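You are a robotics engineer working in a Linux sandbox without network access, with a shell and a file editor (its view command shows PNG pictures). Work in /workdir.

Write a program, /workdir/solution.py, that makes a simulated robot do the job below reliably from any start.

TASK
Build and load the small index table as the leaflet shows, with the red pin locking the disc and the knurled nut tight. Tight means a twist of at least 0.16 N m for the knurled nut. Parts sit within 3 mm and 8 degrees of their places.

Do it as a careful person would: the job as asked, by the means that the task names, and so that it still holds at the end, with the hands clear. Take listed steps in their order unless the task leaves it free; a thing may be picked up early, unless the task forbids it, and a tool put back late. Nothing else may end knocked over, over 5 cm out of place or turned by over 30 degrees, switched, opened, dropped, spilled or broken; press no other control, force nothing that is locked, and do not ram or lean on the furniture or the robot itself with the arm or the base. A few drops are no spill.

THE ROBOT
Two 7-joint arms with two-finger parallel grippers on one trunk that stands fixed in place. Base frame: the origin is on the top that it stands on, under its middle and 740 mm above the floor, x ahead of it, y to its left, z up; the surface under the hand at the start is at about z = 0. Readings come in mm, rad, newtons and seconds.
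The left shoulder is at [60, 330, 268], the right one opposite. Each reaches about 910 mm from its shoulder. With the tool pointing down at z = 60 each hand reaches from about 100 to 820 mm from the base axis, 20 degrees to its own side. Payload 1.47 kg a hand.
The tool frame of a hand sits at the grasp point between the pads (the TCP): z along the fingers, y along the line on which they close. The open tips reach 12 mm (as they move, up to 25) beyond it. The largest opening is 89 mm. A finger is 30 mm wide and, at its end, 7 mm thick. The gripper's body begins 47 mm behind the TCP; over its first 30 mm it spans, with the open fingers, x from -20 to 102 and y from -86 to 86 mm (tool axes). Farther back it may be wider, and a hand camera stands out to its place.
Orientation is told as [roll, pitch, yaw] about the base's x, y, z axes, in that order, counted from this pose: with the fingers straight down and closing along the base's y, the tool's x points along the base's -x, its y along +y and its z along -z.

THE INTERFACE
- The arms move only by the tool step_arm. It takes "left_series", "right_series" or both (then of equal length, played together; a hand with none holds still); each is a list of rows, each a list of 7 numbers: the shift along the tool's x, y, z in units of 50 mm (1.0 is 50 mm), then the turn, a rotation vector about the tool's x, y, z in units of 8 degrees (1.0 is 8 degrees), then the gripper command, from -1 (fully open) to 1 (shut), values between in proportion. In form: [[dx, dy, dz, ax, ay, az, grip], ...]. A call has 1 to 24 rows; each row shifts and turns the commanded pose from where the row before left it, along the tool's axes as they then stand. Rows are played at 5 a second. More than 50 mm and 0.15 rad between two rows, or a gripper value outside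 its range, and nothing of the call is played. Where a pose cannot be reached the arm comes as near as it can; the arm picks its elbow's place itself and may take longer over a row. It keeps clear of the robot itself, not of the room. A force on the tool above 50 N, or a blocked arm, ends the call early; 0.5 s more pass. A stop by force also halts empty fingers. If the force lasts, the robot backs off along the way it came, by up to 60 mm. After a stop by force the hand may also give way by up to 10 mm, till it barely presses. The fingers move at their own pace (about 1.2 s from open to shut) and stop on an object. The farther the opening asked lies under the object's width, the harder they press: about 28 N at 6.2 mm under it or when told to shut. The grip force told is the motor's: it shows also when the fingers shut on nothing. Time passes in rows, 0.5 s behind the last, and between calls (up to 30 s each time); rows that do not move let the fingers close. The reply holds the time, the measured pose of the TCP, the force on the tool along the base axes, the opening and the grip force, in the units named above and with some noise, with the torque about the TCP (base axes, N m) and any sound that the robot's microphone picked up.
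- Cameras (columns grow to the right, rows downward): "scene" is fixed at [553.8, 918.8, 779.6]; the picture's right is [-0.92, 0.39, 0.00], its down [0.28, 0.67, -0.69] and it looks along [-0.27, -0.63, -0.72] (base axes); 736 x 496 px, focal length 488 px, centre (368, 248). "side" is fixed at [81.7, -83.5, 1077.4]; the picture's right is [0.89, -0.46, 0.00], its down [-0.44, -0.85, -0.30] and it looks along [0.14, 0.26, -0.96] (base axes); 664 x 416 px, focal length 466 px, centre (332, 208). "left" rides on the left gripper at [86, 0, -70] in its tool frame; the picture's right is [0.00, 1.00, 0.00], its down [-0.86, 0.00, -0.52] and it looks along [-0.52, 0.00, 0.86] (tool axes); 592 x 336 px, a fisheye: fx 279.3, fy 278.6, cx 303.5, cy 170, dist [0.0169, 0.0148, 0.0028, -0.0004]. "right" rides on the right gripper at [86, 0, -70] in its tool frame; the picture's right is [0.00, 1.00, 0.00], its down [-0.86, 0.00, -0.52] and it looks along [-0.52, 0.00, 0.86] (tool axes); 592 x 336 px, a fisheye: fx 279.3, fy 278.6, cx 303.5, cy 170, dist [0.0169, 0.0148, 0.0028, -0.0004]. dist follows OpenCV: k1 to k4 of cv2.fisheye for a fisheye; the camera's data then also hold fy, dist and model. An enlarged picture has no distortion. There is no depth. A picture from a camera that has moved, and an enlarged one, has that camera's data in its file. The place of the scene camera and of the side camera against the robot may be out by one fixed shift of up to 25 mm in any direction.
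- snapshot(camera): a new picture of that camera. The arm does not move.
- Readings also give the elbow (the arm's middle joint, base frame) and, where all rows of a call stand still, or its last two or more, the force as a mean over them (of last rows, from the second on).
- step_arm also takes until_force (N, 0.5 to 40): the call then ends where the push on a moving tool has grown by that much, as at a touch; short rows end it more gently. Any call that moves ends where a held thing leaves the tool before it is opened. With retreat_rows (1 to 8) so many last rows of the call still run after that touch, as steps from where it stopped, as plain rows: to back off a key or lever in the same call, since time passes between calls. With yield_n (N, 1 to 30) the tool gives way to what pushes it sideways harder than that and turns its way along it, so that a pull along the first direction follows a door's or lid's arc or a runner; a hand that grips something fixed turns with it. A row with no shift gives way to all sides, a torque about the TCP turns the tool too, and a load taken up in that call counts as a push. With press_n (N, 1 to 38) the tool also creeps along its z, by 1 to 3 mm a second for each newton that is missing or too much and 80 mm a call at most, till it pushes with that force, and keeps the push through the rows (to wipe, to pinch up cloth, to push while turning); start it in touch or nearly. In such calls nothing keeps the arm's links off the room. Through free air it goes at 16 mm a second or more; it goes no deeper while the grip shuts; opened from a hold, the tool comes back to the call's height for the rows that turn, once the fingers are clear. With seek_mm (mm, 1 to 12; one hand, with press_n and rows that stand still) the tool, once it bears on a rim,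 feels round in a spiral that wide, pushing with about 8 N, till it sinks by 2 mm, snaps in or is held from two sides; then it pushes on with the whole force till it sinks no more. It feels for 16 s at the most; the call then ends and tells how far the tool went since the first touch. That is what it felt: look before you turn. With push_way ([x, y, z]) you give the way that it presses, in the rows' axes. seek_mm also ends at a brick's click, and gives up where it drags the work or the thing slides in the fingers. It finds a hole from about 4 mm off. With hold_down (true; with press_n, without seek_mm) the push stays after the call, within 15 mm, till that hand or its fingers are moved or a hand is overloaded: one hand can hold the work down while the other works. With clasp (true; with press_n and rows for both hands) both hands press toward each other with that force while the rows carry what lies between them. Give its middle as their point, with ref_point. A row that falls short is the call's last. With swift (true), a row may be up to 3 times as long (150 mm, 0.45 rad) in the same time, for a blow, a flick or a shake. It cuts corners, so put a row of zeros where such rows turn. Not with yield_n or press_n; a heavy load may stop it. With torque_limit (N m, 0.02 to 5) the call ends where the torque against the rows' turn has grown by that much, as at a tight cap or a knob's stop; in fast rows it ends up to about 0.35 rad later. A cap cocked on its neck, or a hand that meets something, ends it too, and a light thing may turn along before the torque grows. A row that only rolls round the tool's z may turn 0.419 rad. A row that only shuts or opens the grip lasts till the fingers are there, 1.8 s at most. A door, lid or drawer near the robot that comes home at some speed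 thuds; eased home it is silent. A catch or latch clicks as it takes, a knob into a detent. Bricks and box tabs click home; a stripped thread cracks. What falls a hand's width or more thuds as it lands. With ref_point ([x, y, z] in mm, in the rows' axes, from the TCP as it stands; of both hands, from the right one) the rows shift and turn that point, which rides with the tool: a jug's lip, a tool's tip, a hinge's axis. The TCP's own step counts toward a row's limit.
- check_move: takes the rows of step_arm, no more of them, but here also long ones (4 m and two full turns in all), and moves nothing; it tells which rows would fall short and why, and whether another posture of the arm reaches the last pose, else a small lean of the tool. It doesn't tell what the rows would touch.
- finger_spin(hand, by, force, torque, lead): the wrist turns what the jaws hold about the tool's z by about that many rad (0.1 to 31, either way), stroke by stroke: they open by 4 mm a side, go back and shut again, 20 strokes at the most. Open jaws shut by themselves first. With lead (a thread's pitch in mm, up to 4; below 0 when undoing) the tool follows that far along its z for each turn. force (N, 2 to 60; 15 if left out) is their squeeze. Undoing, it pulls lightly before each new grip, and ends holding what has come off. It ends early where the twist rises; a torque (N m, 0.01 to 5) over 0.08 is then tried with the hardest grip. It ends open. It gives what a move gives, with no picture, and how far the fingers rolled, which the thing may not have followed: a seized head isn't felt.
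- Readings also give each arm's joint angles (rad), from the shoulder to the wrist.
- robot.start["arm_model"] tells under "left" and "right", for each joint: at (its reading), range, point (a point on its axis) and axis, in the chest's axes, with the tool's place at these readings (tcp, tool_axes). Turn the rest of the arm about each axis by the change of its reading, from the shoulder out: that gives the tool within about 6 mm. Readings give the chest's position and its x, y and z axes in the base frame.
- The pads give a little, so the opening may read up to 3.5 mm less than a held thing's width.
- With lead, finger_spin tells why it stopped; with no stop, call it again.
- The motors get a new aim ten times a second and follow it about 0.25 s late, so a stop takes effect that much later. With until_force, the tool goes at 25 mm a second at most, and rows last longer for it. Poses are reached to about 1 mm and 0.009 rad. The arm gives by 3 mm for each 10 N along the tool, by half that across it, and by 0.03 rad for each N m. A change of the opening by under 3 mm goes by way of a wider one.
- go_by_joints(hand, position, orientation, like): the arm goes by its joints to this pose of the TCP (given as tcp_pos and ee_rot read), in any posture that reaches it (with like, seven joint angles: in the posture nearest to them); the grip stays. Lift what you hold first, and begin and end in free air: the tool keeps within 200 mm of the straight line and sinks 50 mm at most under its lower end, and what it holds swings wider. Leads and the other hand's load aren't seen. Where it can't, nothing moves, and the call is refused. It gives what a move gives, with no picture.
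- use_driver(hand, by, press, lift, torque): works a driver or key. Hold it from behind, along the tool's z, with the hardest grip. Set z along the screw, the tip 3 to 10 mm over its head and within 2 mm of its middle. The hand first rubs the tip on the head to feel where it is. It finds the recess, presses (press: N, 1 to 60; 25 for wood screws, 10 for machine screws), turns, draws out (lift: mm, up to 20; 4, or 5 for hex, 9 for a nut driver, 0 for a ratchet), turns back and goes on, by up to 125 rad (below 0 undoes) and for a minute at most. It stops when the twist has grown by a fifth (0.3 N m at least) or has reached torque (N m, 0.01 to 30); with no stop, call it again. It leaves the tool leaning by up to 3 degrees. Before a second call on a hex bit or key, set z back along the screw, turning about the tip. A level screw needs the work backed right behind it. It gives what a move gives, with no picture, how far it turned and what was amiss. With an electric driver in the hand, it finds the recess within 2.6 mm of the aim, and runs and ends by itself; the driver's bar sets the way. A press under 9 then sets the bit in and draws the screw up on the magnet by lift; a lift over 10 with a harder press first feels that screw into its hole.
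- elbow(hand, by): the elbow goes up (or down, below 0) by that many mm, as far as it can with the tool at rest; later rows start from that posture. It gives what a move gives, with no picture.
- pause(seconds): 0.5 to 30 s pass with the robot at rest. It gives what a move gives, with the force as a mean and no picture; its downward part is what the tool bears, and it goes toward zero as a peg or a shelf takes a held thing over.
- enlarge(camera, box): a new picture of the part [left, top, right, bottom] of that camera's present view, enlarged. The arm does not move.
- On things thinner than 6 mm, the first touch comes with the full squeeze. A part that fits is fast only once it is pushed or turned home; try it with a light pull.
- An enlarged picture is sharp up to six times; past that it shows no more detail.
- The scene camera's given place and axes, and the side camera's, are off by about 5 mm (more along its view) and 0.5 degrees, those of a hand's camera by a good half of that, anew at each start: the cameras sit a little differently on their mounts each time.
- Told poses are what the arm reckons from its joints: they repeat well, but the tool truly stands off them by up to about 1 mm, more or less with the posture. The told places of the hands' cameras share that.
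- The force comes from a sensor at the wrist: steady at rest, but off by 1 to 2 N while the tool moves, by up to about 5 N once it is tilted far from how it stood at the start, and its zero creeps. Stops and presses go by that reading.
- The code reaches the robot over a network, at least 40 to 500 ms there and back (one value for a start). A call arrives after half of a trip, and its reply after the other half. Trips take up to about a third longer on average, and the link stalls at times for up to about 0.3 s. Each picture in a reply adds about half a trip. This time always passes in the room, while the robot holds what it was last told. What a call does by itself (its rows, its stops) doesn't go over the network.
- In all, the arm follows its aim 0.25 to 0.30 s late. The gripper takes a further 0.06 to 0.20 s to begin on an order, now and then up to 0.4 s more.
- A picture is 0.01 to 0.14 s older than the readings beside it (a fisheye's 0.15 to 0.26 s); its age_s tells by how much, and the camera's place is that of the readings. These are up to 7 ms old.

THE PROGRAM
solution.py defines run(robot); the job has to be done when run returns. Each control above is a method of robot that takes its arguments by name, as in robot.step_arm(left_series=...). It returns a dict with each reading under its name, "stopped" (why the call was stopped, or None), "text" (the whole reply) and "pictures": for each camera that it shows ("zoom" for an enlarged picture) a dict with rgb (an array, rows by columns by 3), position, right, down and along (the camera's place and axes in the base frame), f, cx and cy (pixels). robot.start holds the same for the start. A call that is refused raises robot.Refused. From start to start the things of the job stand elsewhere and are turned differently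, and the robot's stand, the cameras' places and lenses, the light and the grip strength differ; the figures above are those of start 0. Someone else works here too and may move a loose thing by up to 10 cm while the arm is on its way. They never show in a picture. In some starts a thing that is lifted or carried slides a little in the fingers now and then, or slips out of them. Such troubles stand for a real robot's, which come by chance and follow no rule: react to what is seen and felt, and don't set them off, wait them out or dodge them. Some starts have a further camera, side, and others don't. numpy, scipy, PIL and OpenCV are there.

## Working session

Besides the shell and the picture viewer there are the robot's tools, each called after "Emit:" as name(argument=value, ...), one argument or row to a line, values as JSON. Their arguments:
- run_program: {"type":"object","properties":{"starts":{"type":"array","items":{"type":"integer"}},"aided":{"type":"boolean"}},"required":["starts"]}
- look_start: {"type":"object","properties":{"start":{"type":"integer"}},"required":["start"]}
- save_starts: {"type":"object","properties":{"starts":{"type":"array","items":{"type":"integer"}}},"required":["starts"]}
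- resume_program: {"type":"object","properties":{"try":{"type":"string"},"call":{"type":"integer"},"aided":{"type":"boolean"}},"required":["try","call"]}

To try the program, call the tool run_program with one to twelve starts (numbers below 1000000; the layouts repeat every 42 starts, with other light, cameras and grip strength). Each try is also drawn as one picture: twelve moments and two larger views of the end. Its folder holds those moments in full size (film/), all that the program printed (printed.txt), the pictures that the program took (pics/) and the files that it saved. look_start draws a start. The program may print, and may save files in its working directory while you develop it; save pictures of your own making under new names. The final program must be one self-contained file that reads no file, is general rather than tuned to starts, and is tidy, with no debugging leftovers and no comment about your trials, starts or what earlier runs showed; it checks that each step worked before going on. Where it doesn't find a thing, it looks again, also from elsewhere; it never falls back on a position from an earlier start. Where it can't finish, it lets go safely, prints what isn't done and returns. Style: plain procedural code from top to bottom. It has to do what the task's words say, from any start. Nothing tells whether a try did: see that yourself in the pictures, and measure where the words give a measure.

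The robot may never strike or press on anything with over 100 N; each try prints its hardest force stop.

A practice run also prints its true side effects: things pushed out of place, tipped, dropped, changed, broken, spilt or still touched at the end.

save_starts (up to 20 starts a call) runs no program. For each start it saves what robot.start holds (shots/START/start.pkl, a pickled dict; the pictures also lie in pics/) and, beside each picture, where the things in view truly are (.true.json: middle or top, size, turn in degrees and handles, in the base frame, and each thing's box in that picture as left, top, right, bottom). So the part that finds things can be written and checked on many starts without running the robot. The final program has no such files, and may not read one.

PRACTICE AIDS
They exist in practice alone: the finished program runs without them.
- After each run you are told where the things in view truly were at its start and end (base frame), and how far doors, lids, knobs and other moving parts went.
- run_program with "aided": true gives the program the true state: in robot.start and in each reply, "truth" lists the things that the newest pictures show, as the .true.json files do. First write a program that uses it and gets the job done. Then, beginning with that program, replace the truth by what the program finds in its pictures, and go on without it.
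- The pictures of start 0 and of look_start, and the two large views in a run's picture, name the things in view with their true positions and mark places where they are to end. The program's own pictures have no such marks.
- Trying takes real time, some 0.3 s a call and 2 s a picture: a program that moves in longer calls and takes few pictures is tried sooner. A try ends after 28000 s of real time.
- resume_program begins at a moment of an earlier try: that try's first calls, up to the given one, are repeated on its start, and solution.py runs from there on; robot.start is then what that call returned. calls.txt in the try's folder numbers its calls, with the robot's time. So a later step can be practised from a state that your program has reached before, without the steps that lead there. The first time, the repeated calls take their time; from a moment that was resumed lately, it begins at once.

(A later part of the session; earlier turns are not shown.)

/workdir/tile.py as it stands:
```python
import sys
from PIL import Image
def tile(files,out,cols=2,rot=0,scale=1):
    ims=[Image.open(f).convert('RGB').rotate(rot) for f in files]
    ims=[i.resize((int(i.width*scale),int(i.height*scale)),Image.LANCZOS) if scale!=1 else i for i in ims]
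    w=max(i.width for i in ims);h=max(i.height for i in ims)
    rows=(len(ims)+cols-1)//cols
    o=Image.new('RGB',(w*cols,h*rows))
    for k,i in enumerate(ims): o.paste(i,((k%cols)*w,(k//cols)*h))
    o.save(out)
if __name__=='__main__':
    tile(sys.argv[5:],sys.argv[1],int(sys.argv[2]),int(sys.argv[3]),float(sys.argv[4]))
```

```bash
cd /workdir; python3 - <<'E'
import pickle,numpy as np
from scipy.spatial.transform import Rotation as Ro
np.set_printoptions(precision=4,suppress=True,linewidth=200)
R0=np.diag([-1.,1,-1])
for s in range(0,20,2):
    r=pickle.load(open(f'shots/{s}/start.pkl','rb'))
    for h in('left','right'):
        R=Ro.from_euler('xyz',r[h+'_ee_rot']).as_matrix()@R0; p=r['pictures'][h]
        C=R.T@np.c_[p['right'],p['down'],p['along']]
        print(s,h,(R.T@(p['position']-np.array(r[h+'_tcp_pos']))).round(1),C[:,0],C[:,2],p['f'],p['cx'],p['cy'],p['rgb'].shape,p.get('dist'))
E
cat > solution.py <<'E'
import numpy as np, pickle, time, cv2
def run(robot):
    out=[]
    def step(row,tag):
        r=robot.step_arm(left_series=[row])
        p=robot.enlarge(camera='left',box=[250,90,310,150])['pictures']['zoom']
        g=cv2.cvtColor(p['rgb'],cv2.COLOR_RGB2GRAY).astype(np.float32)
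        out.append(g)
        sh=cv2.phaseCorrelate(out[0],g)[0]
        print(tag,r['left_tcp_pos'],r['left_ee_rot'],p['position'],np.round(p['along'],4),'shift px',np.round(sh,2),p['f'])
    step([0,0,0,0,0,0,-1],'0')
    for i in range(10): step([0,0.004,0,0,0,0,-1],'y+')
    for i in range(8): step([0,-0.004,0,0,0,0,-1],'y-')
E
```

```text
0 left [ 87.    0.3 -69.2] [ 0.0014  1.     -0.0002] [-0.5174  0.0009  0.8558] 279.3 303.5 170.0 (336, 592, 3) [ 0.0169  0.0148  0.0028 -0.0004]
0 right [ 86.3  -0.4 -69.5] [ 0.0011  1.     -0.0007] [-0.5181  0.0012  0.8553] 279.3 303.5 170.0 (336, 592, 3) [ 0.0169  0.0148  0.0028 -0.0004]
2 left [ 85.6   0.9 -69. ] [0.0016 1.     0.0001] [-0.5185  0.0008  0.8551] 279.3 303.5 170.0 (336, 592, 3) [ 0.0169  0.0148  0.0028 -0.0004]
2 right [ 86.9   0.4 -68.9] [ 0.0012  1.     -0.001 ] [-0.5191  0.0015  0.8548] 279.3 303.5 170.0 (336, 592, 3) [ 0.0169  0.0148  0.0028 -0.0004]
4 left [ 87.2  -0.4 -69.4] [-0.0016  1.      0.0006] [-0.5176 -0.0014  0.8556] 279.3 303.5 170.0 (336, 592, 3) [ 0.0169  0.0148  0.0028 -0.0004]
4 right [ 85.9  -0.4 -69.3] [-0.0005  1.      0.0011] [-0.5175 -0.0012  0.8556] 279.3 303.5 170.0 (336, 592, 3) [ 0.0169  0.0148  0.0028 -0.0004]
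6 left [ 87.1   0.5 -69.1] [-0.0005  1.     -0.0017] [-0.5173  0.0011  0.8558] 279.3 303.5 170.0 (336, 592, 3) [ 0.0169  0.0148  0.0028 -0.0004]
6 right [ 86.4  -0.5 -69.2] [-0.0003  1.     -0.0017] [-0.5164  0.0013  0.8563] 279.3 303.5 170.0 (336, 592, 3) [ 0.0169  0.0148  0.0028 -0.0004]
8 left [ 86.9   0.5 -69.1] [-0.0005  1.     -0.0017] [-0.517   0.0012  0.856 ] 279.3 303.5 170.0 (336, 592, 3) [ 0.0169  0.0148  0.0028 -0.0004]
8 right [ 86.6  -0.4 -69.2] [-0.0005  1.     -0.0005] [-0.5161  0.0001  0.8565] 279.3 303.5 170.0 (336, 592, 3) [ 0.0169  0.0148  0.0028 -0.0004]
10 left [ 85.9   1.2 -69.3] [ 0.0002  1.     -0.0002] [-0.5168  0.0002  0.8561] 279.3 303.5 170.0 (336, 592, 3) [ 0.0169  0.0148  0.0028 -0.0004]
10 right [ 86.8   0.3 -69.1] [-0.0002  1.     -0.0005] [-0.5162  0.0004  0.8565] 279.3 303.5 170.0 (336, 592, 3) [ 0.0169  0.0148  0.0028 -0.0004]
12 left [ 86.4  -0.9 -69.4] [ 0.0014  1.     -0.0001] [-0.5171  0.0008  0.8559] 279.3 303.5 170.0 (336, 592, 3) [ 0.0169  0.0148  0.0028 -0.0004]
12 right [ 85.7   0.  -69. ] [0.0009 1.     0.0009] [-0.5167 -0.0003  0.8562] 279.3 303.5 170.0 (336, 592, 3) [ 0.0169  0.0148  0.0028 -0.0004]
14 left [ 86.3   0.8 -69.4] [0.0017 1.     0.0012] [-0.5179 -0.0001  0.8554] 279.3 303.5 170.0 (336, 592, 3) [ 0.0169  0.0148  0.0028 -0.0004]
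14 right [ 87.2   0.  -69.3] [0.0017 1.     0.0011] [-0.5171 -0.0001  0.8559] 279.3 303.5 170.0 (336, 592, 3) [ 0.0169  0.0148  0.0028 -0.0004]
16 left [ 86.3  -0.8 -69.3] [ 0.0007  1.     -0.0018] [-0.5164  0.002   0.8564] 279.3 303.5 170.0 (336, 592, 3) [ 0.0169  0.0148  0.0028 -0.0004]
16 right [ 85.8   0.  -69.1] [ 0.0007  1.     -0.001 ] [-0.5163  0.0012  0.8564] 279.3 303.5 170.0 (336, 592, 3) [ 0.0169  0.0148  0.0028 -0.0004]
18 left [ 86.9  -0.2 -69.2] [-0.001   1.     -0.0017] [-0.5184  0.0009  0.8551] 279.3 303.5 170.0 (336, 592, 3) [ 0.0169  0.0148  0.0028 -0.0004]
18 right [ 85.9  -0.4 -69.3] [-0.0014  1.     -0.0012] [-0.5182  0.0003  0.8552] 279.3 303.5 170.0 (336, 592, 3) [ 0.0169  0.0148  0.0028 -0.0004]
```

Emit:
run_program(
  starts=[0],
)

```text
start 0: the program ran to its end; ended at 22 s after 38 calls; force stops 0; side effects: none; picture: runs/005_start0/film.png
truly, at the start (base frame, mm): index table base middle [305.0, 205.0, 66.0], turned -90.0 degrees; thrust bearing middle [182.0, 396.0, 7.0], turned -13.0 degrees; spindle spacer middle [193.0, 538.0, 8.0], turned 15.0 degrees; lock block middle [432.0, 362.0, 10.0], turned 153.0 degrees; lock bush middle [170.0, 251.0, 11.0], turned -140.0 degrees; index disc middle [402.0, 498.0, 11.0], turned 99.0 degrees; hub cover middle [356.0, 669.0, 5.0], turned -11.0 degrees; nest block middle [85.0, 99.0, 7.0], turned 67.0 degrees; test piece middle [122.0, -22.0, 11.0], turned 121.0 degrees; nest block middle [313.0, -6.0, 7.0], turned 152.0 degrees; test piece middle [395.0, -22.0, 11.0], turned 70.0 degrees; nest block middle [474.0, 203.0, 7.0], turned 131.0 degrees; test piece middle [394.0, -150.0, 11.0], turned -62.0 degrees; nest block middle [117.0, 179.0, 7.0], turned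 9.0 degrees; test piece middle [230.0, -55.0, 11.0], turned 59.0 degrees; sensor arm middle [479.0, 105.0, 13.0], turned 116.0 degrees
truly, at the end (base frame, mm): index table base middle [305.0, 205.0, 66.0], turned -90.0 degrees; thrust bearing middle [182.0, 396.0, 7.0], turned -13.0 degrees; spindle spacer middle [193.0, 538.0, 8.0], turned 15.0 degrees; lock block middle [432.0, 362.0, 10.0], turned 153.0 degrees; lock bush middle [170.0, 251.0, 11.0], turned -140.0 degrees; index disc middle [402.0, 498.0, 11.0], turned 99.0 degrees; hub cover middle [356.0, 669.0, 5.0], turned -11.0 degrees; nest block middle [85.0, 99.0, 7.0], turned 67.0 degrees; test piece middle [122.0, -22.0, 11.0], turned 121.0 degrees; nest block middle [313.0, -6.0, 7.0], turned 152.0 degrees; test piece middle [395.0, -22.0, 11.0], turned 70.0 degrees; nest block middle [474.0, 203.0, 7.0], turned 131.0 degrees; test piece middle [394.0, -150.0, 11.0], turned -62.0 degrees; nest block middle [117.0, 179.0, 7.0], turned 9.0 degrees; test piece middle [230.0, -55.0, 11.0], turned 59.0 degrees; sensor arm middle [479.0, 105.0, 13.0], turned 116.0 degrees
0 [395.5, 240.2, 389.4] [0.0, -0.004, 0.0] [308.1 240.5 458.3] [ 5.208e-01  7.000e-04 -8.537e-01] shift px [0. 0.] 2208.4
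y+ [395.4, 240.2, 389.4] [0.0, -0.004, 0.0] [308.1 240.5 458.3] [ 5.208e-01  7.000e-04 -8.537e-01] shift px [ 0.03 -0.12] 2208.4
y+ [395.4, 240.2, 389.4] [0.0, -0.004, 0.0] [308.1 240.5 458.3] [ 5.208e-01  7.000e-04 -8.537e-01] shift px [ 0.05 -0.05] 2208.4
y+ [395.4, 240.2, 389.4] [0.0, -0.004, 0.0] [308.1 240.5 458.3] [ 5.208e-01  7.000e-04 -8.537e-01] shift px [ 0.07 -0.07] 2208.4
y+ [395.9, 241.3, 389.3] [0.0, -0.004, 0.002] [308.4 241.3 458.5] [ 0.5206  0.001  -0.8538] shift px [-5.19 -1.41] 2208.4
y+ [395.8, 241.2, 389.4] [0.0, -0.004, 0.0] [308.4 241.2 458.5] [ 0.5207  0.001  -0.8537] shift px [-4.34 -1.54] 2208.4
y+ [395.8, 241.2, 389.4] [0.0, -0.004, 0.0] [308.4 241.2 458.5] [ 0.5207  0.001  -0.8537] shift px [-4.34 -1.5 ] 2208.4
y+ [395.8, 241.2, 389.4] [0.0, -0.004, 0.0] [308.4 241.2 458.5] [ 0.5206  0.001  -0.8537] shift px [-4.34 -1.49] 2208.4
y+ [395.8, 241.2, 389.4] [0.0, -0.004, 0.0] [308.4 241.2 458.5] [ 0.5206  0.001  -0.8537] shift px [-4.39 -1.5 ] 2208.4
y+ [395.1, 242.4, 389.3] [0.0, -0.004, 0.0] [307.9 242.7 458.4] [ 0.5208  0.0009 -0.8537] shift px [-10.38   0.66] 2208.4
y+ [395.1, 242.4, 389.3] [0.0, -0.004, 0.0] [308.  242.7 458.4] [ 0.5208  0.0011 -0.8537] shift px [-10.41   0.56] 2208.4
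y- [395.1, 242.4, 389.3] [0.0, -0.004, 0.0] [308.  242.7 458.5] [ 0.5207  0.001  -0.8537] shift px [-10.75   0.68] 2208.4
y- [395.1, 242.4, 389.3] [0.0, -0.004, 0.0] [308.  242.7 458.4] [ 0.5208  0.001  -0.8537] shift px [-10.67   0.65] 2208.4
y- [394.9, 241.6, 389.4] [0.0, -0.004, 0.0] [307.4 241.5 458.3] [ 5.207e-01  6.000e-04 -8.537e-01] shift px [-5.77  1.95] 2208.4
y- [394.9, 241.7, 389.3] [0.0, -0.004, 0.0] [307.5 241.6 458.3] [ 5.207e-01  5.000e-04 -8.537e-01] shift px [-5.99  2.09] 2208.4
y- [395.8, 241.2, 389.2] [0.0, -0.002, 0.0] [308.5 241.2 458.5] [ 0.5204  0.0009 -0.8539] shift px [-4.66 -0.96] 2208.4
y- [395.7, 241.2, 389.3] [0.0, -0.004, 0.0] [308.4 241.2 458.5] [ 5.205e-01  8.000e-04 -8.538e-01] shift px [-4.35 -1.35] 2208.4
y- [395.7, 241.2, 389.3] [0.0, -0.004, 0.0] [308.4 241.2 458.5] [ 5.205e-01  8.000e-04 -8.538e-01] shift px [-4.45 -1.38] 2208.4
y- [395.3, 240.3, 389.2] [0.0, -0.004, 0.0] [308.2 240.3 458.4] [ 0.5208  0.0009 -0.8537] shift px [0.24 0.1 ] 2208.4
```

```bash
cd /workdir; head -14 runs/005*/printed.txt
```

```text
0 [395.5, 240.2, 389.4] [0.0, -0.004, 0.0] [308.1 240.5 458.3] [ 5.208e-01  7.000e-04 -8.537e-01] shift px [0. 0.] 2208.4
y+ [395.4, 240.2, 389.4] [0.0, -0.004, 0.0] [308.1 240.5 458.3] [ 5.208e-01  7.000e-04 -8.537e-01] shift px [ 0.03 -0.12] 2208.4
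y+ [395.4, 240.2, 389.4] [0.0, -0.004, 0.0] [308.1 240.5 458.3] [ 5.208e-01  7.000e-04 -8.537e-01] shift px [ 0.05 -0.05] 2208.4
y+ [395.4, 240.2, 389.4] [0.0, -0.004, 0.0] [308.1 240.5 458.3] [ 5.208e-01  7.000e-04 -8.537e-01] shift px [ 0.07 -0.07] 2208.4
y+ [395.9, 241.3, 389.3] [0.0, -0.004, 0.002] [308.4 241.3 458.5] [ 0.5206  0.001  -0.8538] shift px [-5.19 -1.41] 2208.4
y+ [395.8, 241.2, 389.4] [0.0, -0.004, 0.0] [308.4 241.2 458.5] [ 0.5207  0.001  -0.8537] shift px [-4.34 -1.54] 2208.4
y+ [395.8, 241.2, 389.4] [0.0, -0.004, 0.0] [308.4 241.2 458.5] [ 0.5207  0.001  -0.8537] shift px [-4.34 -1.5 ] 2208.4
y+ [395.8, 241.2, 389.4] [0.0, -0.004, 0.0] [308.4 241.2 458.5] [ 0.5206  0.001  -0.8537] shift px [-4.34 -1.49] 2208.4
y+ [395.8, 241.2, 389.4] [0.0, -0.004, 0.0] [308.4 241.2 458.5] [ 0.5206  0.001  -0.8537] shift px [-4.39 -1.5 ] 2208.4
y+ [395.1, 242.4, 389.3] [0.0, -0.004, 0.0] [307.9 242.7 458.4] [ 0.5208  0.0009 -0.8537] shift px [-10.38   0.66] 2208.4
y+ [395.1, 242.4, 389.3] [0.0, -0.004, 0.0] [308.  242.7 458.4] [ 0.5208  0.0011 -0.8537] shift px [-10.41   0.56] 2208.4
y- [395.1, 242.4, 389.3] [0.0, -0.004, 0.0] [308.  242.7 458.5] [ 0.5207  0.001  -0.8537] shift px [-10.75   0.68] 2208.4
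y- [395.1, 242.4, 389.3] [0.0, -0.004, 0.0] [308.  242.7 458.4] [ 0.5208  0.001  -0.8537] shift px [-10.67   0.65] 2208.4
y- [394.9, 241.6, 389.4] [0.0, -0.004, 0.0] [307.4 241.5 458.3] [ 5.207e-01  6.000e-04 -8.537e-01] shift px [-5.77  1.95] 2208.4
```

```bash
cd /workdir
cat > dev.py <<'E'
import numpy as np, cv2, pickle
from scipy.spatial.transform import Rotation as Ro
R0=np.diag([-1.,1,-1])
def rot(r,h): return Ro.from_euler('xyz',r[h+'_ee_rot']).as_matrix()@R0
def Rz(a): return Ro.from_euler('z',a,degrees=True).as_matrix()
def Ry(a): return Ro.from_euler('y',a,degrees=True).as_matrix()
def toolR(yaw,tilt=0): return Rz(yaw)@Ry(tilt)@R0
MP=np.array([86.4,0,-69.2]); s_,c_=0.5173,0.8558
MR=np.array([[0,1,0],[-c_,0,-s_],[-s_,0,c_]]).T
class Arm:
    def __init__(s,robot,h):
        s.robot=robot;s.h=h;r=robot.start;s.p=np.array(r[h+'_tcp_pos']);s.yaw=0;s.tilt=0;s.R=rot(r,h);s.g=-1;s.r=r
    def go(s,p,yaw=None,tilt=0,g=None,**kw):
        yaw=s.yaw if yaw is None else yaw
        if g is not None: s.g=g
        p=np.array(p,float)
        n=int(max(np.linalg.norm(p-s.p)/40,np.hypot(yaw-s.yaw,tilt-s.tilt)/8,0))+1
        rows=[];P,R=s.p,s.R
        for k in range(1,n+1):
            t=k/n;P2=s.p+(p-s.p)*t;R2=toolR(s.yaw+(yaw-s.yaw)*t,s.tilt+(tilt-s.tilt)*t)
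            rows.append([*(R.T@(P2-P)/50),*(Ro.from_matrix(R.T@R2).as_rotvec(degrees=True)/8),s.g]);P,R=P2,R2
        for k in range(0,n,24): s.r=s.robot.step_arm(**{s.h+'_series':[[float(v) for v in r] for r in rows[k:k+24]]},**kw)
        s.p,s.R,s.yaw,s.tilt=P,R,yaw,tilt
        e=np.array(s.r[s.h+'_tcp_pos'])-p
        if s.r['stopped'] or np.linalg.norm(e)>2: print('go',p,yaw,tilt,'err',e.round(1),s.r['stopped'])
        return s.r
    def look(s,c,rad,name=None):
        C=s.R@MR;o=s.p+s.R@MP
        v=C.T@(np.array(c,float)-o);d=np.linalg.norm(v);th=np.arccos(v[2]/d);u=v[:2]/np.hypot(*v[:2])*th*279+[303.5,170]
        h=max(279*np.arctan(rad/d),20)
        box=[max(0,u[0]-h),max(0,u[1]-h),min(592,u[0]+h),min(336,u[1]+h)]
        p=s.robot.enlarge(camera=s.h,box=[int(b) for b in box])['pictures']['zoom']
        p=dict(p,tcp=s.r[s.h+'_tcp_pos'],rot=s.r[s.h+'_ee_rot'],cmd=(s.p,s.R),q=s.r[s.h+'_joint angles'],box=box)
        if name:
            pickle.dump(p,open(name+'.pkl','wb'));cv2.imwrite(name+'.png',p['rgb'][...,::-1])
        return p
E
cat > solution.py <<'E'
import sys; sys.path.insert(0,'/workdir')
from dev import *
def run(robot):
    L=Arm(robot,'left');R=Arm(robot,'right')
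    R.go([300,-450,400])
    for y in (0,90,180,270):
        L.go([305,205,230],y); L.look([305,205,30],140,f'base_{y}')
        L.look([305,220,50],50,f'spindle_{y}');L.look([254,169,12],35,f'socket_{y}');L.look([305,112,80],70,f'post_{y}')
    parts=dict(disc=(402,498,11,100),cover=(356,669,5,36),nut=(165,610,7,45),spacer=(193,538,8,26),bearing=(182,396,7,33),block=(432,362,10,28),nest=(313,-6,7,40),arm=(479,105,13,52),piece=(395,-22,11,26),sensor=(400,35,28,45),pin=(315,-135,10,45),holder=(458,-70,10,55))
    for n,(x,y,z,r) in parts.items():
        L.go([*L.p[:2],200])
        ys=(0,120,240) if n not in('arm','holder','bearing') else (0,60,-50)
        if L.yaw>100: ys=ys[::-1]
        L.go([x,y,200],ys[0])
        for yw in ys:
            L.go([x,y,190 if n in('arm','disc','holder') else 110],yw); L.look([x,y,z],r,f'{n}_{yw}')
    L.go([*L.p[:2],200])
    L.go([250,251,200],0);L.go([200,251,170],90);L.look([170,251,11],25,'bush_90');L.go([200,251,170],180);L.look([170,251,11],25,'bush_180')
    L.go([300,251,300],0)
E
```

```text
(no output)
```

Emit:
run_program(
  starts=[0],
)

```text
start 0: the program ran to its end; ended at 180 s after 126 calls; force stops 0; side effects: none; picture: runs/006_start0/film.png
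truly, at the start (base frame, mm): index table base middle [305.0, 205.0, 66.0], turned -90.0 degrees; thrust bearing middle [182.0, 396.0, 7.0], turned -13.0 degrees; spindle spacer middle [193.0, 538.0, 8.0], turned 15.0 degrees; lock block middle [432.0, 362.0, 10.0], turned 153.0 degrees; lock bush middle [170.0, 251.0, 11.0], turned -140.0 degrees; index disc middle [402.0, 498.0, 11.0], turned 99.0 degrees; hub cover middle [356.0, 669.0, 5.0], turned -11.0 degrees; nest block middle [85.0, 99.0, 7.0], turned 67.0 degrees; test piece middle [122.0, -22.0, 11.0], turned 121.0 degrees; nest block middle [313.0, -6.0, 7.0], turned 152.0 degrees; test piece middle [395.0, -22.0, 11.0], turned 70.0 degrees; nest block middle [474.0, 203.0, 7.0], turned 131.0 degrees; test piece middle [394.0, -150.0, 11.0], turned -62.0 degrees; nest block middle [117.0, 179.0, 7.0], turned 9.0 degrees; test piece middle [230.0, -55.0, 11.0], turned 59.0 degrees; sensor arm middle [479.0, 105.0, 13.0], turned 116.0 degrees
truly, at the end (base frame, mm): index table base middle [305.0, 205.0, 66.0], turned -90.0 degrees; thrust bearing middle [182.0, 396.0, 7.0], turned -13.0 degrees; spindle spacer middle [193.0, 538.0, 8.0], turned 15.0 degrees; lock block middle [432.0, 362.0, 10.0], turned 153.0 degrees; lock bush middle [170.0, 251.0, 11.0], turned -140.0 degrees; index disc middle [402.0, 498.0, 11.0], turned 99.0 degrees; hub cover middle [356.0, 669.0, 5.0], turned -11.0 degrees; nest block middle [85.0, 99.0, 7.0], turned 67.0 degrees; test piece middle [122.0, -22.0, 11.0], turned 121.0 degrees; nest block middle [313.0, -6.0, 7.0], turned 152.0 degrees; test piece middle [395.0, -22.0, 11.0], turned 70.0 degrees; nest block middle [474.0, 203.0, 7.0], turned 131.0 degrees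; test piece middle [394.0, -150.0, 11.0], turned -62.0 degrees; nest block middle [117.0, 179.0, 7.0], turned 9.0 degrees; test piece middle [230.0, -55.0, 11.0], turned 59.0 degrees; sensor arm middle [479.0, 105.0, 13.0], turned 116.0 degrees
ne
go [182. 396. 200.] -50 0 err [22.1  2.1 67.8] None
go [182. 396. 110.] -50 0 err [21.3  0.8 73.8] None
go [182. 396. 110.] 60 0 err [22.1  0.8 73.8] None
go [182. 396. 110.] 0 0 err [22.2 -0.6 74.5] None
go [182. 396. 200.] 0 0 err [23.4 -0.4 75.6] None
go [432. 362. 200.] 0 0 err [ -74.4 -168.3   72.5] None
go [432. 362. 110.] 0 0 err [ -75.3 -167.1   72.8] None
go [432. 362. 110.] 120 0 err [ -75.6 -167.1   73.2] None
go [432. 362. 110.] 240 0 err [ -75.2 -167.4   73.2] None
go [432. 362. 200.] 240 0 err [ -75.  -167.1   73.3] None
go [313.  -6. 200.] 240 0 err [-301.2   25.5   76.2] None
go [313.  -6. 110.] 240 0 err [-300.4   25.1  131. ] None
go [313.  -6. 110.] 120 0 err [-300.2   25.1  131.2] None
go [313.  -6. 110.] 0 0 err [-300.3   25.1  131.2] None
go [313.  -6. 200.] 0 0 err [-299.8   25.4  131. ] None
go [479. 105. 200.] 0 0 err [-484.6 -105.6  131.6] None
go [479. 105. 190.] 0 0 err [-484.4 -105.7  139.4] None
go [479. 105. 190.] 60 0 err [-484.  -106.1  138.9] None
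go [479. 105. 190.] -50 0 err [-484.5 -106.1  139.2] None
go [479. 105. 200.] -50 0 err [-484.5 -105.9  138.6] None
go [395. -22. 200.] 0 0 err [-316.9  148.6  138.2] None
go [395. -22. 110.] 0 0 err [-317.7  148.5  138.2] None
go [395. -22. 110.] 120 0 err [-318.2  148.6  137.8] None
go [395. -22. 110.] 240 0 err [-317.9  148.6  138.2] None
go [395. -22. 200.] 240 0 err [-316.6  148.6  138.4] None
go [400.  35. 200.] 240 0 err [-378.6   81.4  138. ] None
go [400.  35. 110.] 240 0 err [-379.2   81.6  138. ] None
go [400.  35. 110.] 120 0 err [-379.3   81.7  138.5] None
go [400.  35. 110.] 0 0 err [-379.2   82.   138.8] None
go [400.  35. 200.] 0 0 err [-378.3   81.8  138.6] None
go [ 315. -135.  200.] 0 0 err [-107.6  213.4  136.1] None
go [ 315. -135.  110.] 0 0 err [-109.   213.7  136.8] None
go [ 315. -135.  110.] 120 0 err [-108.9  213.3  136.5] None
go [ 315. -135.  110.] 240 0 err [-108.5  213.4  135.8] None
go [ 315. -135.  200.] 240 0 err [-106.9  213.3  136.1] None
go [458. -70. 200.] -50 0 err [-349.6  270.2  137.2] None
go [458. -70. 190.] -50 0 err [-349.8  269.9  137.2] None
go [458. -70. 190.] 60 0 err [-350.1  269.8  137.1] None
go [458. -70. 190.] 0 0 err [-349.8  269.8  136.8] None
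go [458. -70. 200.] 0 0 err [-349.9  270.2  137.1] None
go [250. 251. 200.] 0 0 err [-277.2 -200.   138.4] None
go [200. 251. 170.] 90 0 err [-227.2 -200.   168.3] None
go [200. 251. 170.] 180 0 err [-227.2 -200.   168.3] None
go [300. 251. 300.] 0 0 err [-314.8 -240.5   93.3] None
```

```bash
cd /workdir; head -12 runs/006*/printed.txt; cd runs/006_start0; python3 ../../tile.py ../../pics/a.png 3 0 1 base_0.png spindle_90.png socket_0.png post_90.png disc_0.png base_270.png; python3 - <<'E'
import pickle,glob,numpy as np,os
for f in sorted(glob.glob('*.pkl'),key=os.path.getmtime)[:36]:
    p=pickle.load(open(f,'rb'))
    if f[:4] in('spin','sock','post'):continue
    print(f,np.round(p['tcp']-p['cmd'][0],1),p['q'],p['f'])
E
```

```text
go [356. 669. 110.] 0 0 err [-0.8 -1.4 67.9] None
go [356. 669. 110.] 120 0 err [-1.1 -0.4 67.3] None
go [356. 669. 110.] 240 0 err [-0.9 -0.7 66.9] None
go [356. 669. 200.] 240 0 err [-0.9 -0.8 67.3] None
go [165. 610. 200.] 240 0 err [-0.8 -0.7 67.4] None
go [165. 610. 110.] 240 0 err [-0.9 -1.6 67. ] None
go [165. 610. 110.] 120 0 err [-0.5 -1.  67.1] None
go [165. 610. 110.] 0 0 err [-0.4 -1.7 67.5] None
go [165. 610. 200.] 0 0 err [ 0.4 -1.8 67.5] None
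go [193. 538. 200.] 0 0 err [ 7.1  1.8 67.5] None
go [193. 538. 110.] 0 0 err [ 6.8  1.1 67.4] None
go [193. 538. 110.] 120 0 err [ 6.6  1.5 67.9] None
base_0.pkl [-0.8 -0.3 -0.3] [1.368, -0.953, -0.689, 2.601, -0.559, 1.396, -2.11] 526.9
base_90.pkl [-0.3 -0.6  0.2] [0.979, -0.768, -0.415, 2.62, -0.3, 1.26, -0.799] 526.9
base_180.pkl [-0.3 -0.4 -0.4] [0.607, -0.702, -0.115, 2.632, -0.075, 1.213, 0.545] 526.9
base_270.pkl [ 0.1 -0.5  0.1] [0.222, -0.719, 0.209, 2.632, 0.15, 1.218, 1.902] 526.9
disc_240.pkl [-1.1  0.1 -0.4] [0.044, -0.284, -0.478, 2.416, -0.155, 0.986, 0.717] 699.0
disc_120.pkl [-1.3 -0.3 -0.2] [0.368, -0.36, -0.775, 2.414, -0.3, 1.012, -1.258] 699.0
disc_0.pkl [-1.2 -0.3  0. ] [0.848, -0.705, -1.147, 2.375, -0.686, 1.199, -3.042] 699.0
cover_0.pkl [-0.8 -1.4 67.9] [1.232, -1.854, -0.97, 2.066, -1.548, 2.231, -3.061] 1566.2
cover_120.pkl [-1.1 -0.4 67.3] [1.121, -1.677, -1.096, 2.07, -1.426, 2.039, -0.986] 1566.2
cover_240.pkl [-0.9 -0.7 66.9] [1.068, -1.571, -1.161, 2.075, -1.358, 1.929, 1.094] 1566.2
nut_240.pkl [-0.9 -1.6 67. ] [0.38, -1.693, -1.007, 2.552, -1.148, 1.986, 0.895] 1231.5
nut_120.pkl [-0.5 -1.  67.1] [0.384, -1.702, -1.007, 2.553, -1.155, 1.99, -1.201] 1231.5
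nut_0.pkl [-0.4 -1.7 67.5] [0.637, -2.021, -0.871, 2.52, -1.257, 2.337, -3.061] 1231.5
spacer_0.pkl [ 6.8  1.1 67.4] [0.595, -1.845, -0.918, 2.662, -1.086, 2.11, -2.878] 2133.1
spacer_120.pkl [ 6.6  1.5 67.9] [0.253, -1.403, -0.937, 2.712, -0.92, 1.67, -1.028] 2133.1
spacer_240.pkl [ 7.1  1.8 67.9] [-0.124, -1.023, -0.756, 2.765, -0.649, 1.316, 0.764] 2133.1
bearing_-50.pkl [21.3  0.8 73.8] [1.082, -2.021, -0.682, 2.85, -0.801, 2.243, -3.06] 1691.1
bearing_60.pkl [22.1  0.8 73.8] [0.892, -1.881, -0.705, 2.875, -0.778, 2.086, -2.576] 1691.1
bearing_0.pkl [22.2 -0.6 74.5] [1.101, -2.016, -0.682, 2.845, -0.799, 2.244, -3.061] 1691.1
block_0.pkl [ -75.3 -167.1   72.8] [1.852, -1.25, -1.091, 2.491, -0.988, 1.592, -2.642] 1973.0
block_120.pkl [ -75.6 -167.1   73.2] [1.56, -0.84, -0.993, 2.539, -0.705, 1.25, -0.801] 1973.0
block_240.pkl [ -75.2 -167.4   73.2] [1.134, -0.55, -0.661, 2.578, -0.374, 1.054, 1.0] 1973.0
nest_240.pkl [-300.4   25.1  131. ] [1.426, -0.567, 0.248, 2.505, 0.152, 1.196, 1.836] 1386.1
nest_120.pkl [-300.2   25.1  131.2] [1.431, -0.567, 0.243, 2.505, 0.15, 1.194, 1.808] 1386.1
```

View /workdir/pics/a.png

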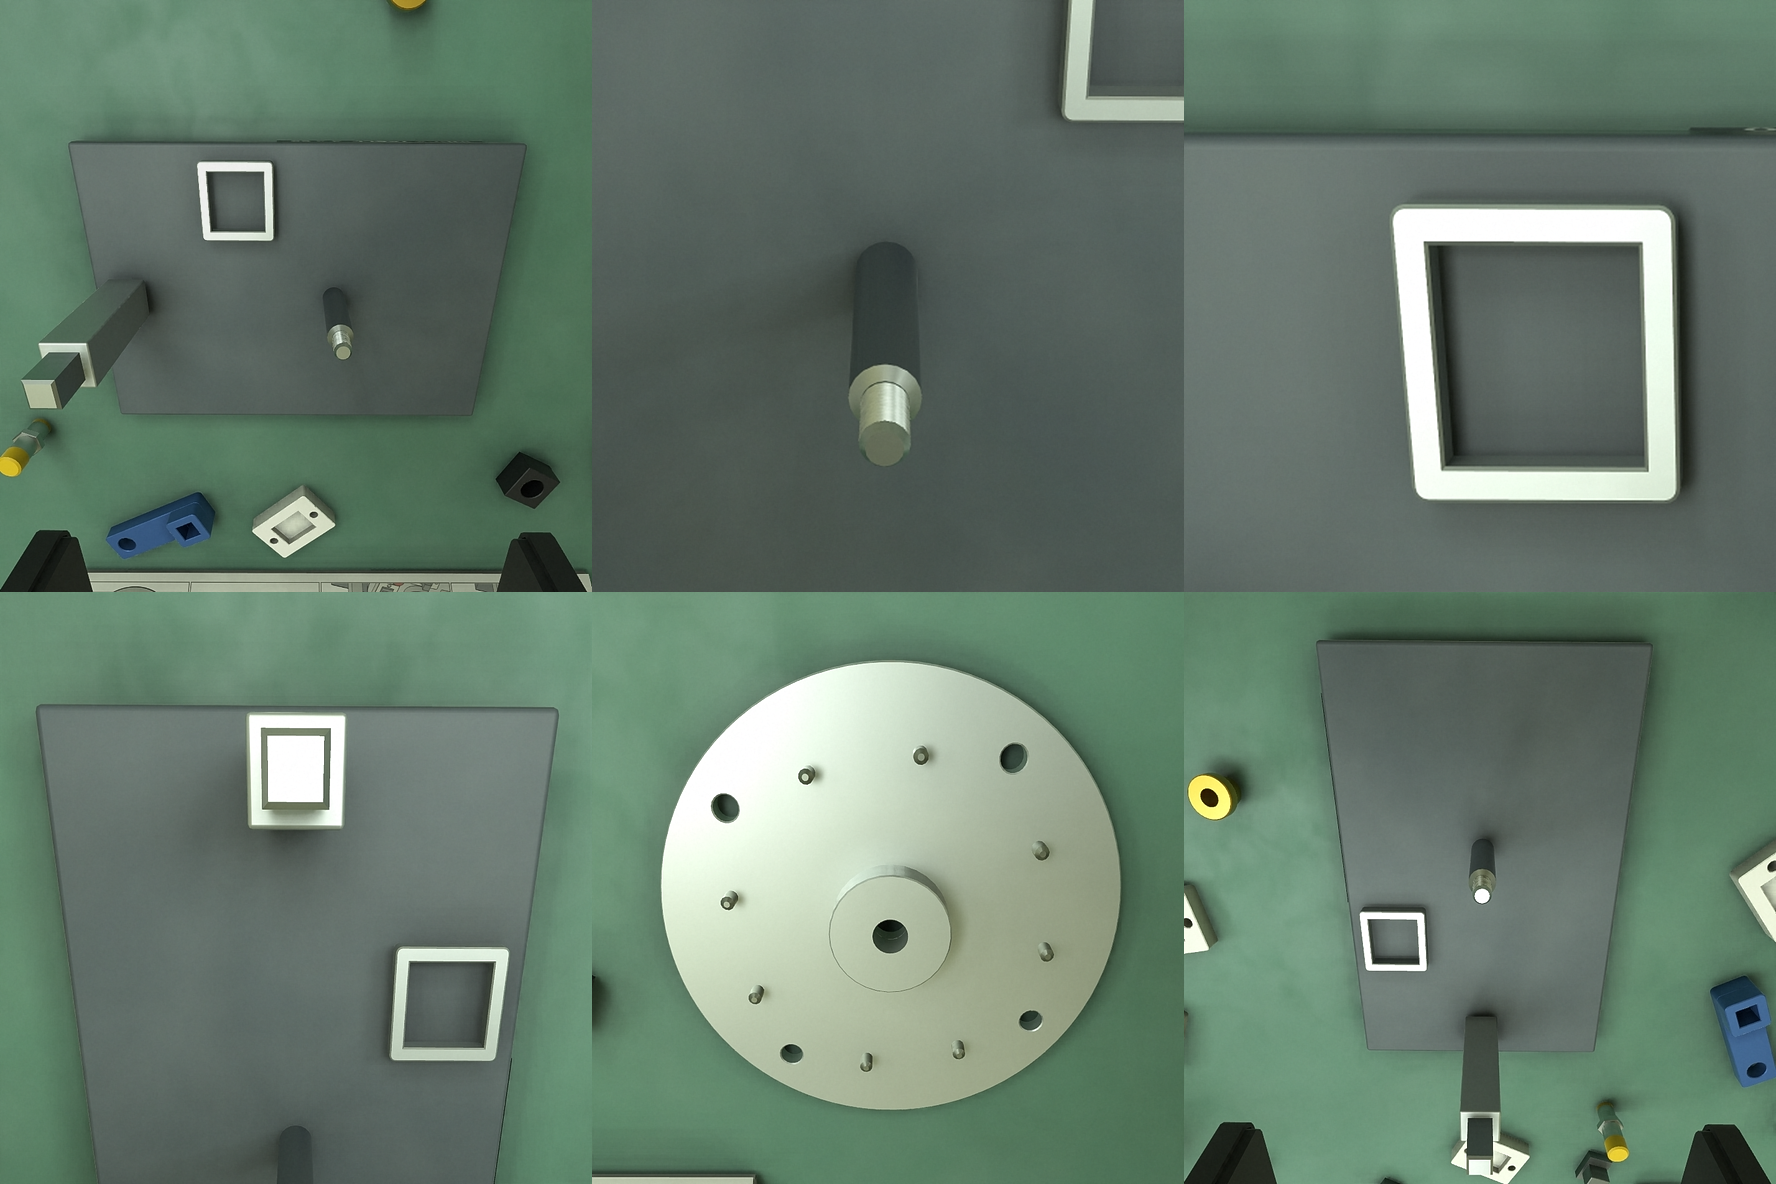

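```bash
cd /workdir
cat > solution.py <<'E'
import sys; sys.path.insert(0,'/workdir')
from dev import *
def run(robot):
    L=Arm(robot,'left');R=Arm(robot,'right')
    R.go([300,-450,400])
    sh=np.array([60,330,0])
    def chk(p,Rt):
        rows=[[*(L.R.T@(p-L.p)/50),*(Ro.from_matrix(L.R.T@Rt).as_rotvec(degrees=True)/8),-1]]
        t=robot.check_move(left_series=[[float(v) for v in r] for r in rows])['text']
        return t.replace('left hand would fall short: row 1 (row 1: ','').replace('(1 is at the shoulder)','').replace('no clear posture reaches the last pose from here','NONE').replace('rad about the base axes','').replace('it does with the tool turned by','lean')
    az=20
    u=Rz(az)@[1,0,0]
    for rel in (180,90,20):
        L.go(sh+u*330+[0,0,250],az+rel); L.go(sh+u*300+[0,0,100],az+rel)
        print('rel',rel,L.r['left_joint angles'])
        for r in (210,190,160,130,105):
            for lean in (0,15,25,35):
                Rt=Ro.from_rotvec(np.cross([0,0,1],u)*lean,degrees=True).as_matrix()@L.R
                t=chk(sh+u*r+[0,0,27],Rt)
                print(r,lean,t)
                if 'every' in t: break
        L.go(sh+u*330+[0,0,250],az+rel)
E
cat > kin.py <<'E'
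import pickle,numpy as np
from scipy.spatial.transform import Rotation as Ro
np.set_printoptions(precision=3,suppress=True,linewidth=200)
st=pickle.load(open('/workdir/shots/0/start.pkl','rb'))
def fk(h,q):
    m=st['arm_model'][h];R=np.eye(3);t=np.zeros(3);pts=[];ax=[]
    for i in range(7):
        p=np.array(m['point'][i]);a=np.array(m['axis'][i]);pts.append(R@p+t);ax.append(R@a)
        Ri=Ro.from_rotvec(a*(q[i]-m['at'][i])).as_matrix()
        t=t+R@(p-Ri@p);R=R@Ri
    return R@m['tcp']+t+[0,0,268],R@np.array(m['tool_axes']).T,np.array(pts)+[0,0,268],np.array(ax)
if __name__=='__main__':
  for h in('left','right'):
    p,R,pts,ax=fk(h,np.zeros(7));print(h,p,R,np.c_[pts,ax],sep='\n')
E
python3 kin.py
```

```text
left
[ -41.005  329.986 1150.314]
[[-1.  0.  0.]
 [-0. -1. -0.]
 [ 0. -0.  1.]]
[[  60.     330.     268.       0.       0.      -1.   ]
 [  60.     330.     268.      -0.       1.       0.   ]
 [  60.013  329.986  561.04    -0.       0.      -1.   ]
 [ 112.524  330.031  561.038   -0.       1.      -0.   ]
 [  35.013  329.958  903.524   -0.       0.      -1.   ]
 [  35.013  329.958  903.524   -0.       1.       0.   ]
 [ -40.973  329.981 1000.514   -0.       0.      -1.   ]]
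right
[ -41.056 -330.051 1150.354]
[[-1.  0. -0.]
 [-0. -1. -0.]
 [-0. -0.  1.]]
[[  60.    -330.     268.       0.       0.       1.   ]
 [  60.    -330.     268.      -0.       1.       0.   ]
 [  59.991 -330.033  561.044   -0.       0.       1.   ]
 [ 112.472 -330.003  561.059   -0.       1.       0.   ]
 [  34.961 -330.042  903.579    0.      -0.       1.   ]
 [  34.961 -330.042  903.579   -0.       1.       0.   ]
 [ -41.069 -330.015 1000.554   -0.      -0.       1.   ]]
```

Emit:
run_program(
  starts=[0],
)

```text
start 0: the program ran to its end; ended at 30 s after 43 calls; force stops 0; side effects: none; picture: runs/007_start0/film.png
truly, at the start (base frame, mm): index table base middle [305.0, 205.0, 66.0], turned -90.0 degrees; thrust bearing middle [182.0, 396.0, 7.0], turned -13.0 degrees; spindle spacer middle [193.0, 538.0, 8.0], turned 15.0 degrees; lock block middle [432.0, 362.0, 10.0], turned 153.0 degrees; lock bush middle [170.0, 251.0, 11.0], turned -140.0 degrees; index disc middle [402.0, 498.0, 11.0], turned 99.0 degrees; hub cover middle [356.0, 669.0, 5.0], turned -11.0 degrees; nest block middle [85.0, 99.0, 7.0], turned 67.0 degrees; test piece middle [122.0, -22.0, 11.0], turned 121.0 degrees; nest block middle [313.0, -6.0, 7.0], turned 152.0 degrees; test piece middle [395.0, -22.0, 11.0], turned 70.0 degrees; nest block middle [474.0, 203.0, 7.0], turned 131.0 degrees; test piece middle [394.0, -150.0, 11.0], turned -62.0 degrees; nest block middle [117.0, 179.0, 7.0], turned 9.0 degrees; test piece middle [230.0, -55.0, 11.0], turned 59.0 degrees; sensor arm middle [479.0, 105.0, 13.0], turned 116.0 degrees
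truly, at the end (base frame, mm): index table base middle [305.0, 205.0, 66.0], turned -90.0 degrees; thrust bearing middle [182.0, 396.0, 7.0], turned -13.0 degrees; spindle spacer middle [193.0, 538.0, 8.0], turned 15.0 degrees; lock block middle [432.0, 362.0, 10.0], turned 153.0 degrees; lock bush middle [170.0, 251.0, 11.0], turned -140.0 degrees; index disc middle [402.0, 498.0, 11.0], turned 99.0 degrees; hub cover middle [356.0, 669.0, 5.0], turned -11.0 degrees; nest block middle [85.0, 99.0, 7.0], turned 67.0 degrees; test piece middle [122.0, -22.0, 11.0], turned 121.0 degrees; nest block middle [313.0, -6.0, 7.0], turned 152.0 degrees; test piece middle [395.0, -22.0, 11.0], turned 70.0 degrees; nest block middle [474.0, 203.0, 7.0], turned 131.0 degrees; test piece middle [394.0, -150.0, 11.0], turned -62.0 degrees; nest block middle [117.0, 179.0, 7.0], turned 9.0 degrees; test piece middle [230.0, -55.0, 11.0], turned 59.0 degrees; sensor arm middle [479.0, 105.0, 13.0], turned 116.0 degrees
rel 180 [0.307, -0.456, -0.716, 2.793, -0.429, 0.754, 0.316]
210 0 every row is in reach
190 0 every row is in reach
160 0 joint 4 at its end ; short by 20.0 mm and 0.0 rad; another posture of the arm reaches the last pose)
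160 15 every row is in reach
130 0 joint 4 at its end ; short by 58.0 mm and 0.0 rad; another posture of the arm reaches the last pose)
130 15 every row is in reach
105 0 joint 4 at its end ; short by 73.0 mm and 0.0 rad; NONE; lean [-0.471, 0.227, 0.0] )
105 15 the arm would meet the robot's body; short by 13.0 mm and 0.017 rad; NONE; lean [-0.227, 0.105, 0.052] )
105 25 every row is in reach
rel 90 [0.675, -0.691, -1.093, 2.756, -0.785, 0.925, -0.977]
210 0 every row is in reach
190 0 every row is in reach
160 0 joint 4 at its end ; short by 20.0 mm and 0.0 rad; NONE; lean [-0.244, 0.105, 0.0] )
160 15 every row is in reach
130 0 joint 2, 4 at its end ; short by 45.0 mm and 0.0 rad; NONE)
130 15 the arm would meet the robot's body; short by 16.0 mm and 0.017 rad; NONE; lean [-0.175, 0.489, 0.0] )
130 25 the arm would meet the robot's body; short by 12.0 mm and 0.035 rad; NONE; lean [-0.436, 0.227, 0.157] )
130 35 the arm would meet the robot's body; short by 6.0 mm and 0.017 rad; NONE; lean [-0.209, 0.122, 0.105] )
105 0 joint 4 at its end ; short by 73.0 mm and 0.0 rad; NONE)
105 15 the arm would meet the robot's body; short by 43.0 mm and 0.052 rad; NONE)
105 25 the arm would meet the robot's body; short by 39.0 mm and 0.087 rad; NONE)
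105 35 the arm would meet the robot's body; short by 35.0 mm and 0.105 rad; NONE)
rel 20 [0.887, -1.042, -1.255, 2.714, -1.061, 1.22, -1.995]
210 0 every row is in reach
190 0 every row is in reach
160 0 the arm would meet the robot's body; short by 24.0 mm and 0.0 rad; NONE; lean [-0.175, 0.209, 0.0] )
160 15 every row is in reach
130 0 the arm would meet the robot's body; short by 55.0 mm and 0.0 rad; NONE; lean [-0.332, 0.401, 0.0] )
130 15 the arm would meet the robot's body; short by 26.0 mm and 0.035 rad; NONE; lean [-0.157, 0.209, 0.017] )
130 25 every row is in reach
105 0 the arm would meet the robot's body; short by 76.0 mm and 0.0 rad; NONE)
105 15 the arm would meet the robot's body; short by 56.0 mm and 0.07 rad; NONE; lean [-0.332, 0.401, 0.052] )
105 25 the arm would meet the robot's body; short by 35.0 mm and 0.07 rad; NONE; lean [-0.157, 0.209, 0.035] )
105 35 the arm would meet the robot's body; short by 9.0 mm and 0.035 rad; NONE; lean [-0.227, 0.035, 0.14] )
```

```bash
cd /workdir; head -50 runs/007*/printed.txt
```

```text
rel 180 [0.307, -0.456, -0.716, 2.793, -0.429, 0.754, 0.316]
210 0 every row is in reach
190 0 every row is in reach
160 0 joint 4 at its end ; short by 20.0 mm and 0.0 rad; another posture of the arm reaches the last pose)
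160 15 every row is in reach
130 0 joint 4 at its end ; short by 58.0 mm and 0.0 rad; another posture of the arm reaches the last pose)
130 15 every row is in reach
105 0 joint 4 at its end ; short by 73.0 mm and 0.0 rad; NONE; lean [-0.471, 0.227, 0.0] )
105 15 the arm would meet the robot's body; short by 13.0 mm and 0.017 rad; NONE; lean [-0.227, 0.105, 0.052] )
105 25 every row is in reach
rel 90 [0.675, -0.691, -1.093, 2.756, -0.785, 0.925, -0.977]
210 0 every row is in reach
190 0 every row is in reach
160 0 joint 4 at its end ; short by 20.0 mm and 0.0 rad; NONE; lean [-0.244, 0.105, 0.0] )
160 15 every row is in reach
130 0 joint 2, 4 at its end ; short by 45.0 mm and 0.0 rad; NONE)
130 15 the arm would meet the robot's body; short by 16.0 mm and 0.017 rad; NONE; lean [-0.175, 0.489, 0.0] )
130 25 the arm would meet the robot's body; short by 12.0 mm and 0.035 rad; NONE; lean [-0.436, 0.227, 0.157] )
130 35 the arm would meet the robot's body; short by 6.0 mm and 0.017 rad; NONE; lean [-0.209, 0.122, 0.105] )
105 0 joint 4 at its end ; short by 73.0 mm and 0.0 rad; NONE)
105 15 the arm would meet the robot's body; short by 43.0 mm and 0.052 rad; NONE)
105 25 the arm would meet the robot's body; short by 39.0 mm and 0.087 rad; NONE)
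105 35 the arm would meet the robot's body; short by 35.0 mm and 0.105 rad; NONE)
rel 20 [0.887, -1.042, -1.255, 2.714, -1.061, 1.22, -1.995]
210 0 every row is in reach
190 0 every row is in reach
160 0 the arm would meet the robot's body; short by 24.0 mm and 0.0 rad; NONE; lean [-0.175, 0.209, 0.0] )
160 15 every row is in reach
130 0 the arm would meet the robot's body; short by 55.0 mm and 0.0 rad; NONE; lean [-0.332, 0.401, 0.0] )
130 15 the arm would meet the robot's body; short by 26.0 mm and 0.035 rad; NONE; lean [-0.157, 0.209, 0.017] )
130 25 every row is in reach
105 0 the arm would meet the robot's body; short by 76.0 mm and 0.0 rad; NONE)
105 15 the arm would meet the robot's body; short by 56.0 mm and 0.07 rad; NONE; lean [-0.332, 0.401, 0.052] )
105 25 the arm would meet the robot's body; short by 35.0 mm and 0.07 rad; NONE; lean [-0.157, 0.209, 0.035] )
105 35 the arm would meet the robot's body; short by 9.0 mm and 0.035 rad; NONE; lean [-0.227, 0.035, 0.14] )
```

```bash
cd /workdir
cat > solution.py <<'E'
import sys; sys.path.insert(0,'/workdir')
from dev import *
def run(robot):
    L=Arm(robot,'left');R=Arm(robot,'right')
    R.go([200,-600,400],-90)
    L.go([395,240,300],90); r=robot.elbow(hand='left',by=200); print(r['text'])
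    def views(A,n,x,y,z,rad,H,rels):
        sy=330 if A is L else -330
        az=np.degrees(np.arctan2(y-sy,x-60))
        A.go([*A.p[:2],200]); A.go([x,y,200],az+rels[0])
        for rel in rels:
            A.go([x,y,H],az+rel); A.look([x,y,z],rad,f'{n}_{abs(rel)}')
    parts=dict(block=(432,362,10,28),cover=(356,669,5,36),nut=(152,606,7,45),spacer=(193,538,8,26),nest=(313,-6,7,40),arm=(479,105,13,52),piece=(395,-22,11,26),sensor=(400,35,28,45),pin=(315,-135,10,45),holder=(458,-70,10,55))
    rels=[60,180,300]
    for n,(x,y,z,r) in parts.items():
        if n=='nest': L.go([*L.p[:2],220]); L.go([400,330,220],200)
        views(L,n,x,y,z,r,200 if n in('arm','holder') else 110,rels); rels=rels[::-1]
    L.go([*L.p[:2],250]); L.go([350,330,250],180)
    L.go([240,410,170],200);L.look([182,396,7],33,'bearing_200');L.go([250,420,170],150);L.look([182,396,7],33,'bearing_150')
    L.go([300,330,220],180);L.go([230,215,200],150);L.look([170,251,11],25,'bush_150');L.go([230,215,200],110);L.look([170,251,11],25,'bush_110')
    L.go([350,330,300],90);L.go([200,600,400],150)
    R.go([350,-400,350],-90);R.go([350,-100,300],-60)
    for k,(x,y) in enumerate([(300,-100),(300,100)]):
        R.go([x,y,300],-60)
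    R.go([300,50,200],-20); R.look([170,251,11],25,'bush_r')
    L.go([330,560,300],200); L.go([330,560,150],215); L.look([182,396,7],33,'bearing_215')
    for g in (-1,0,0.5,1):
        L.go(L.p,g=g)
        L.look(L.p,70,f'fing_{g}')
E
```

```text
(no output)
```

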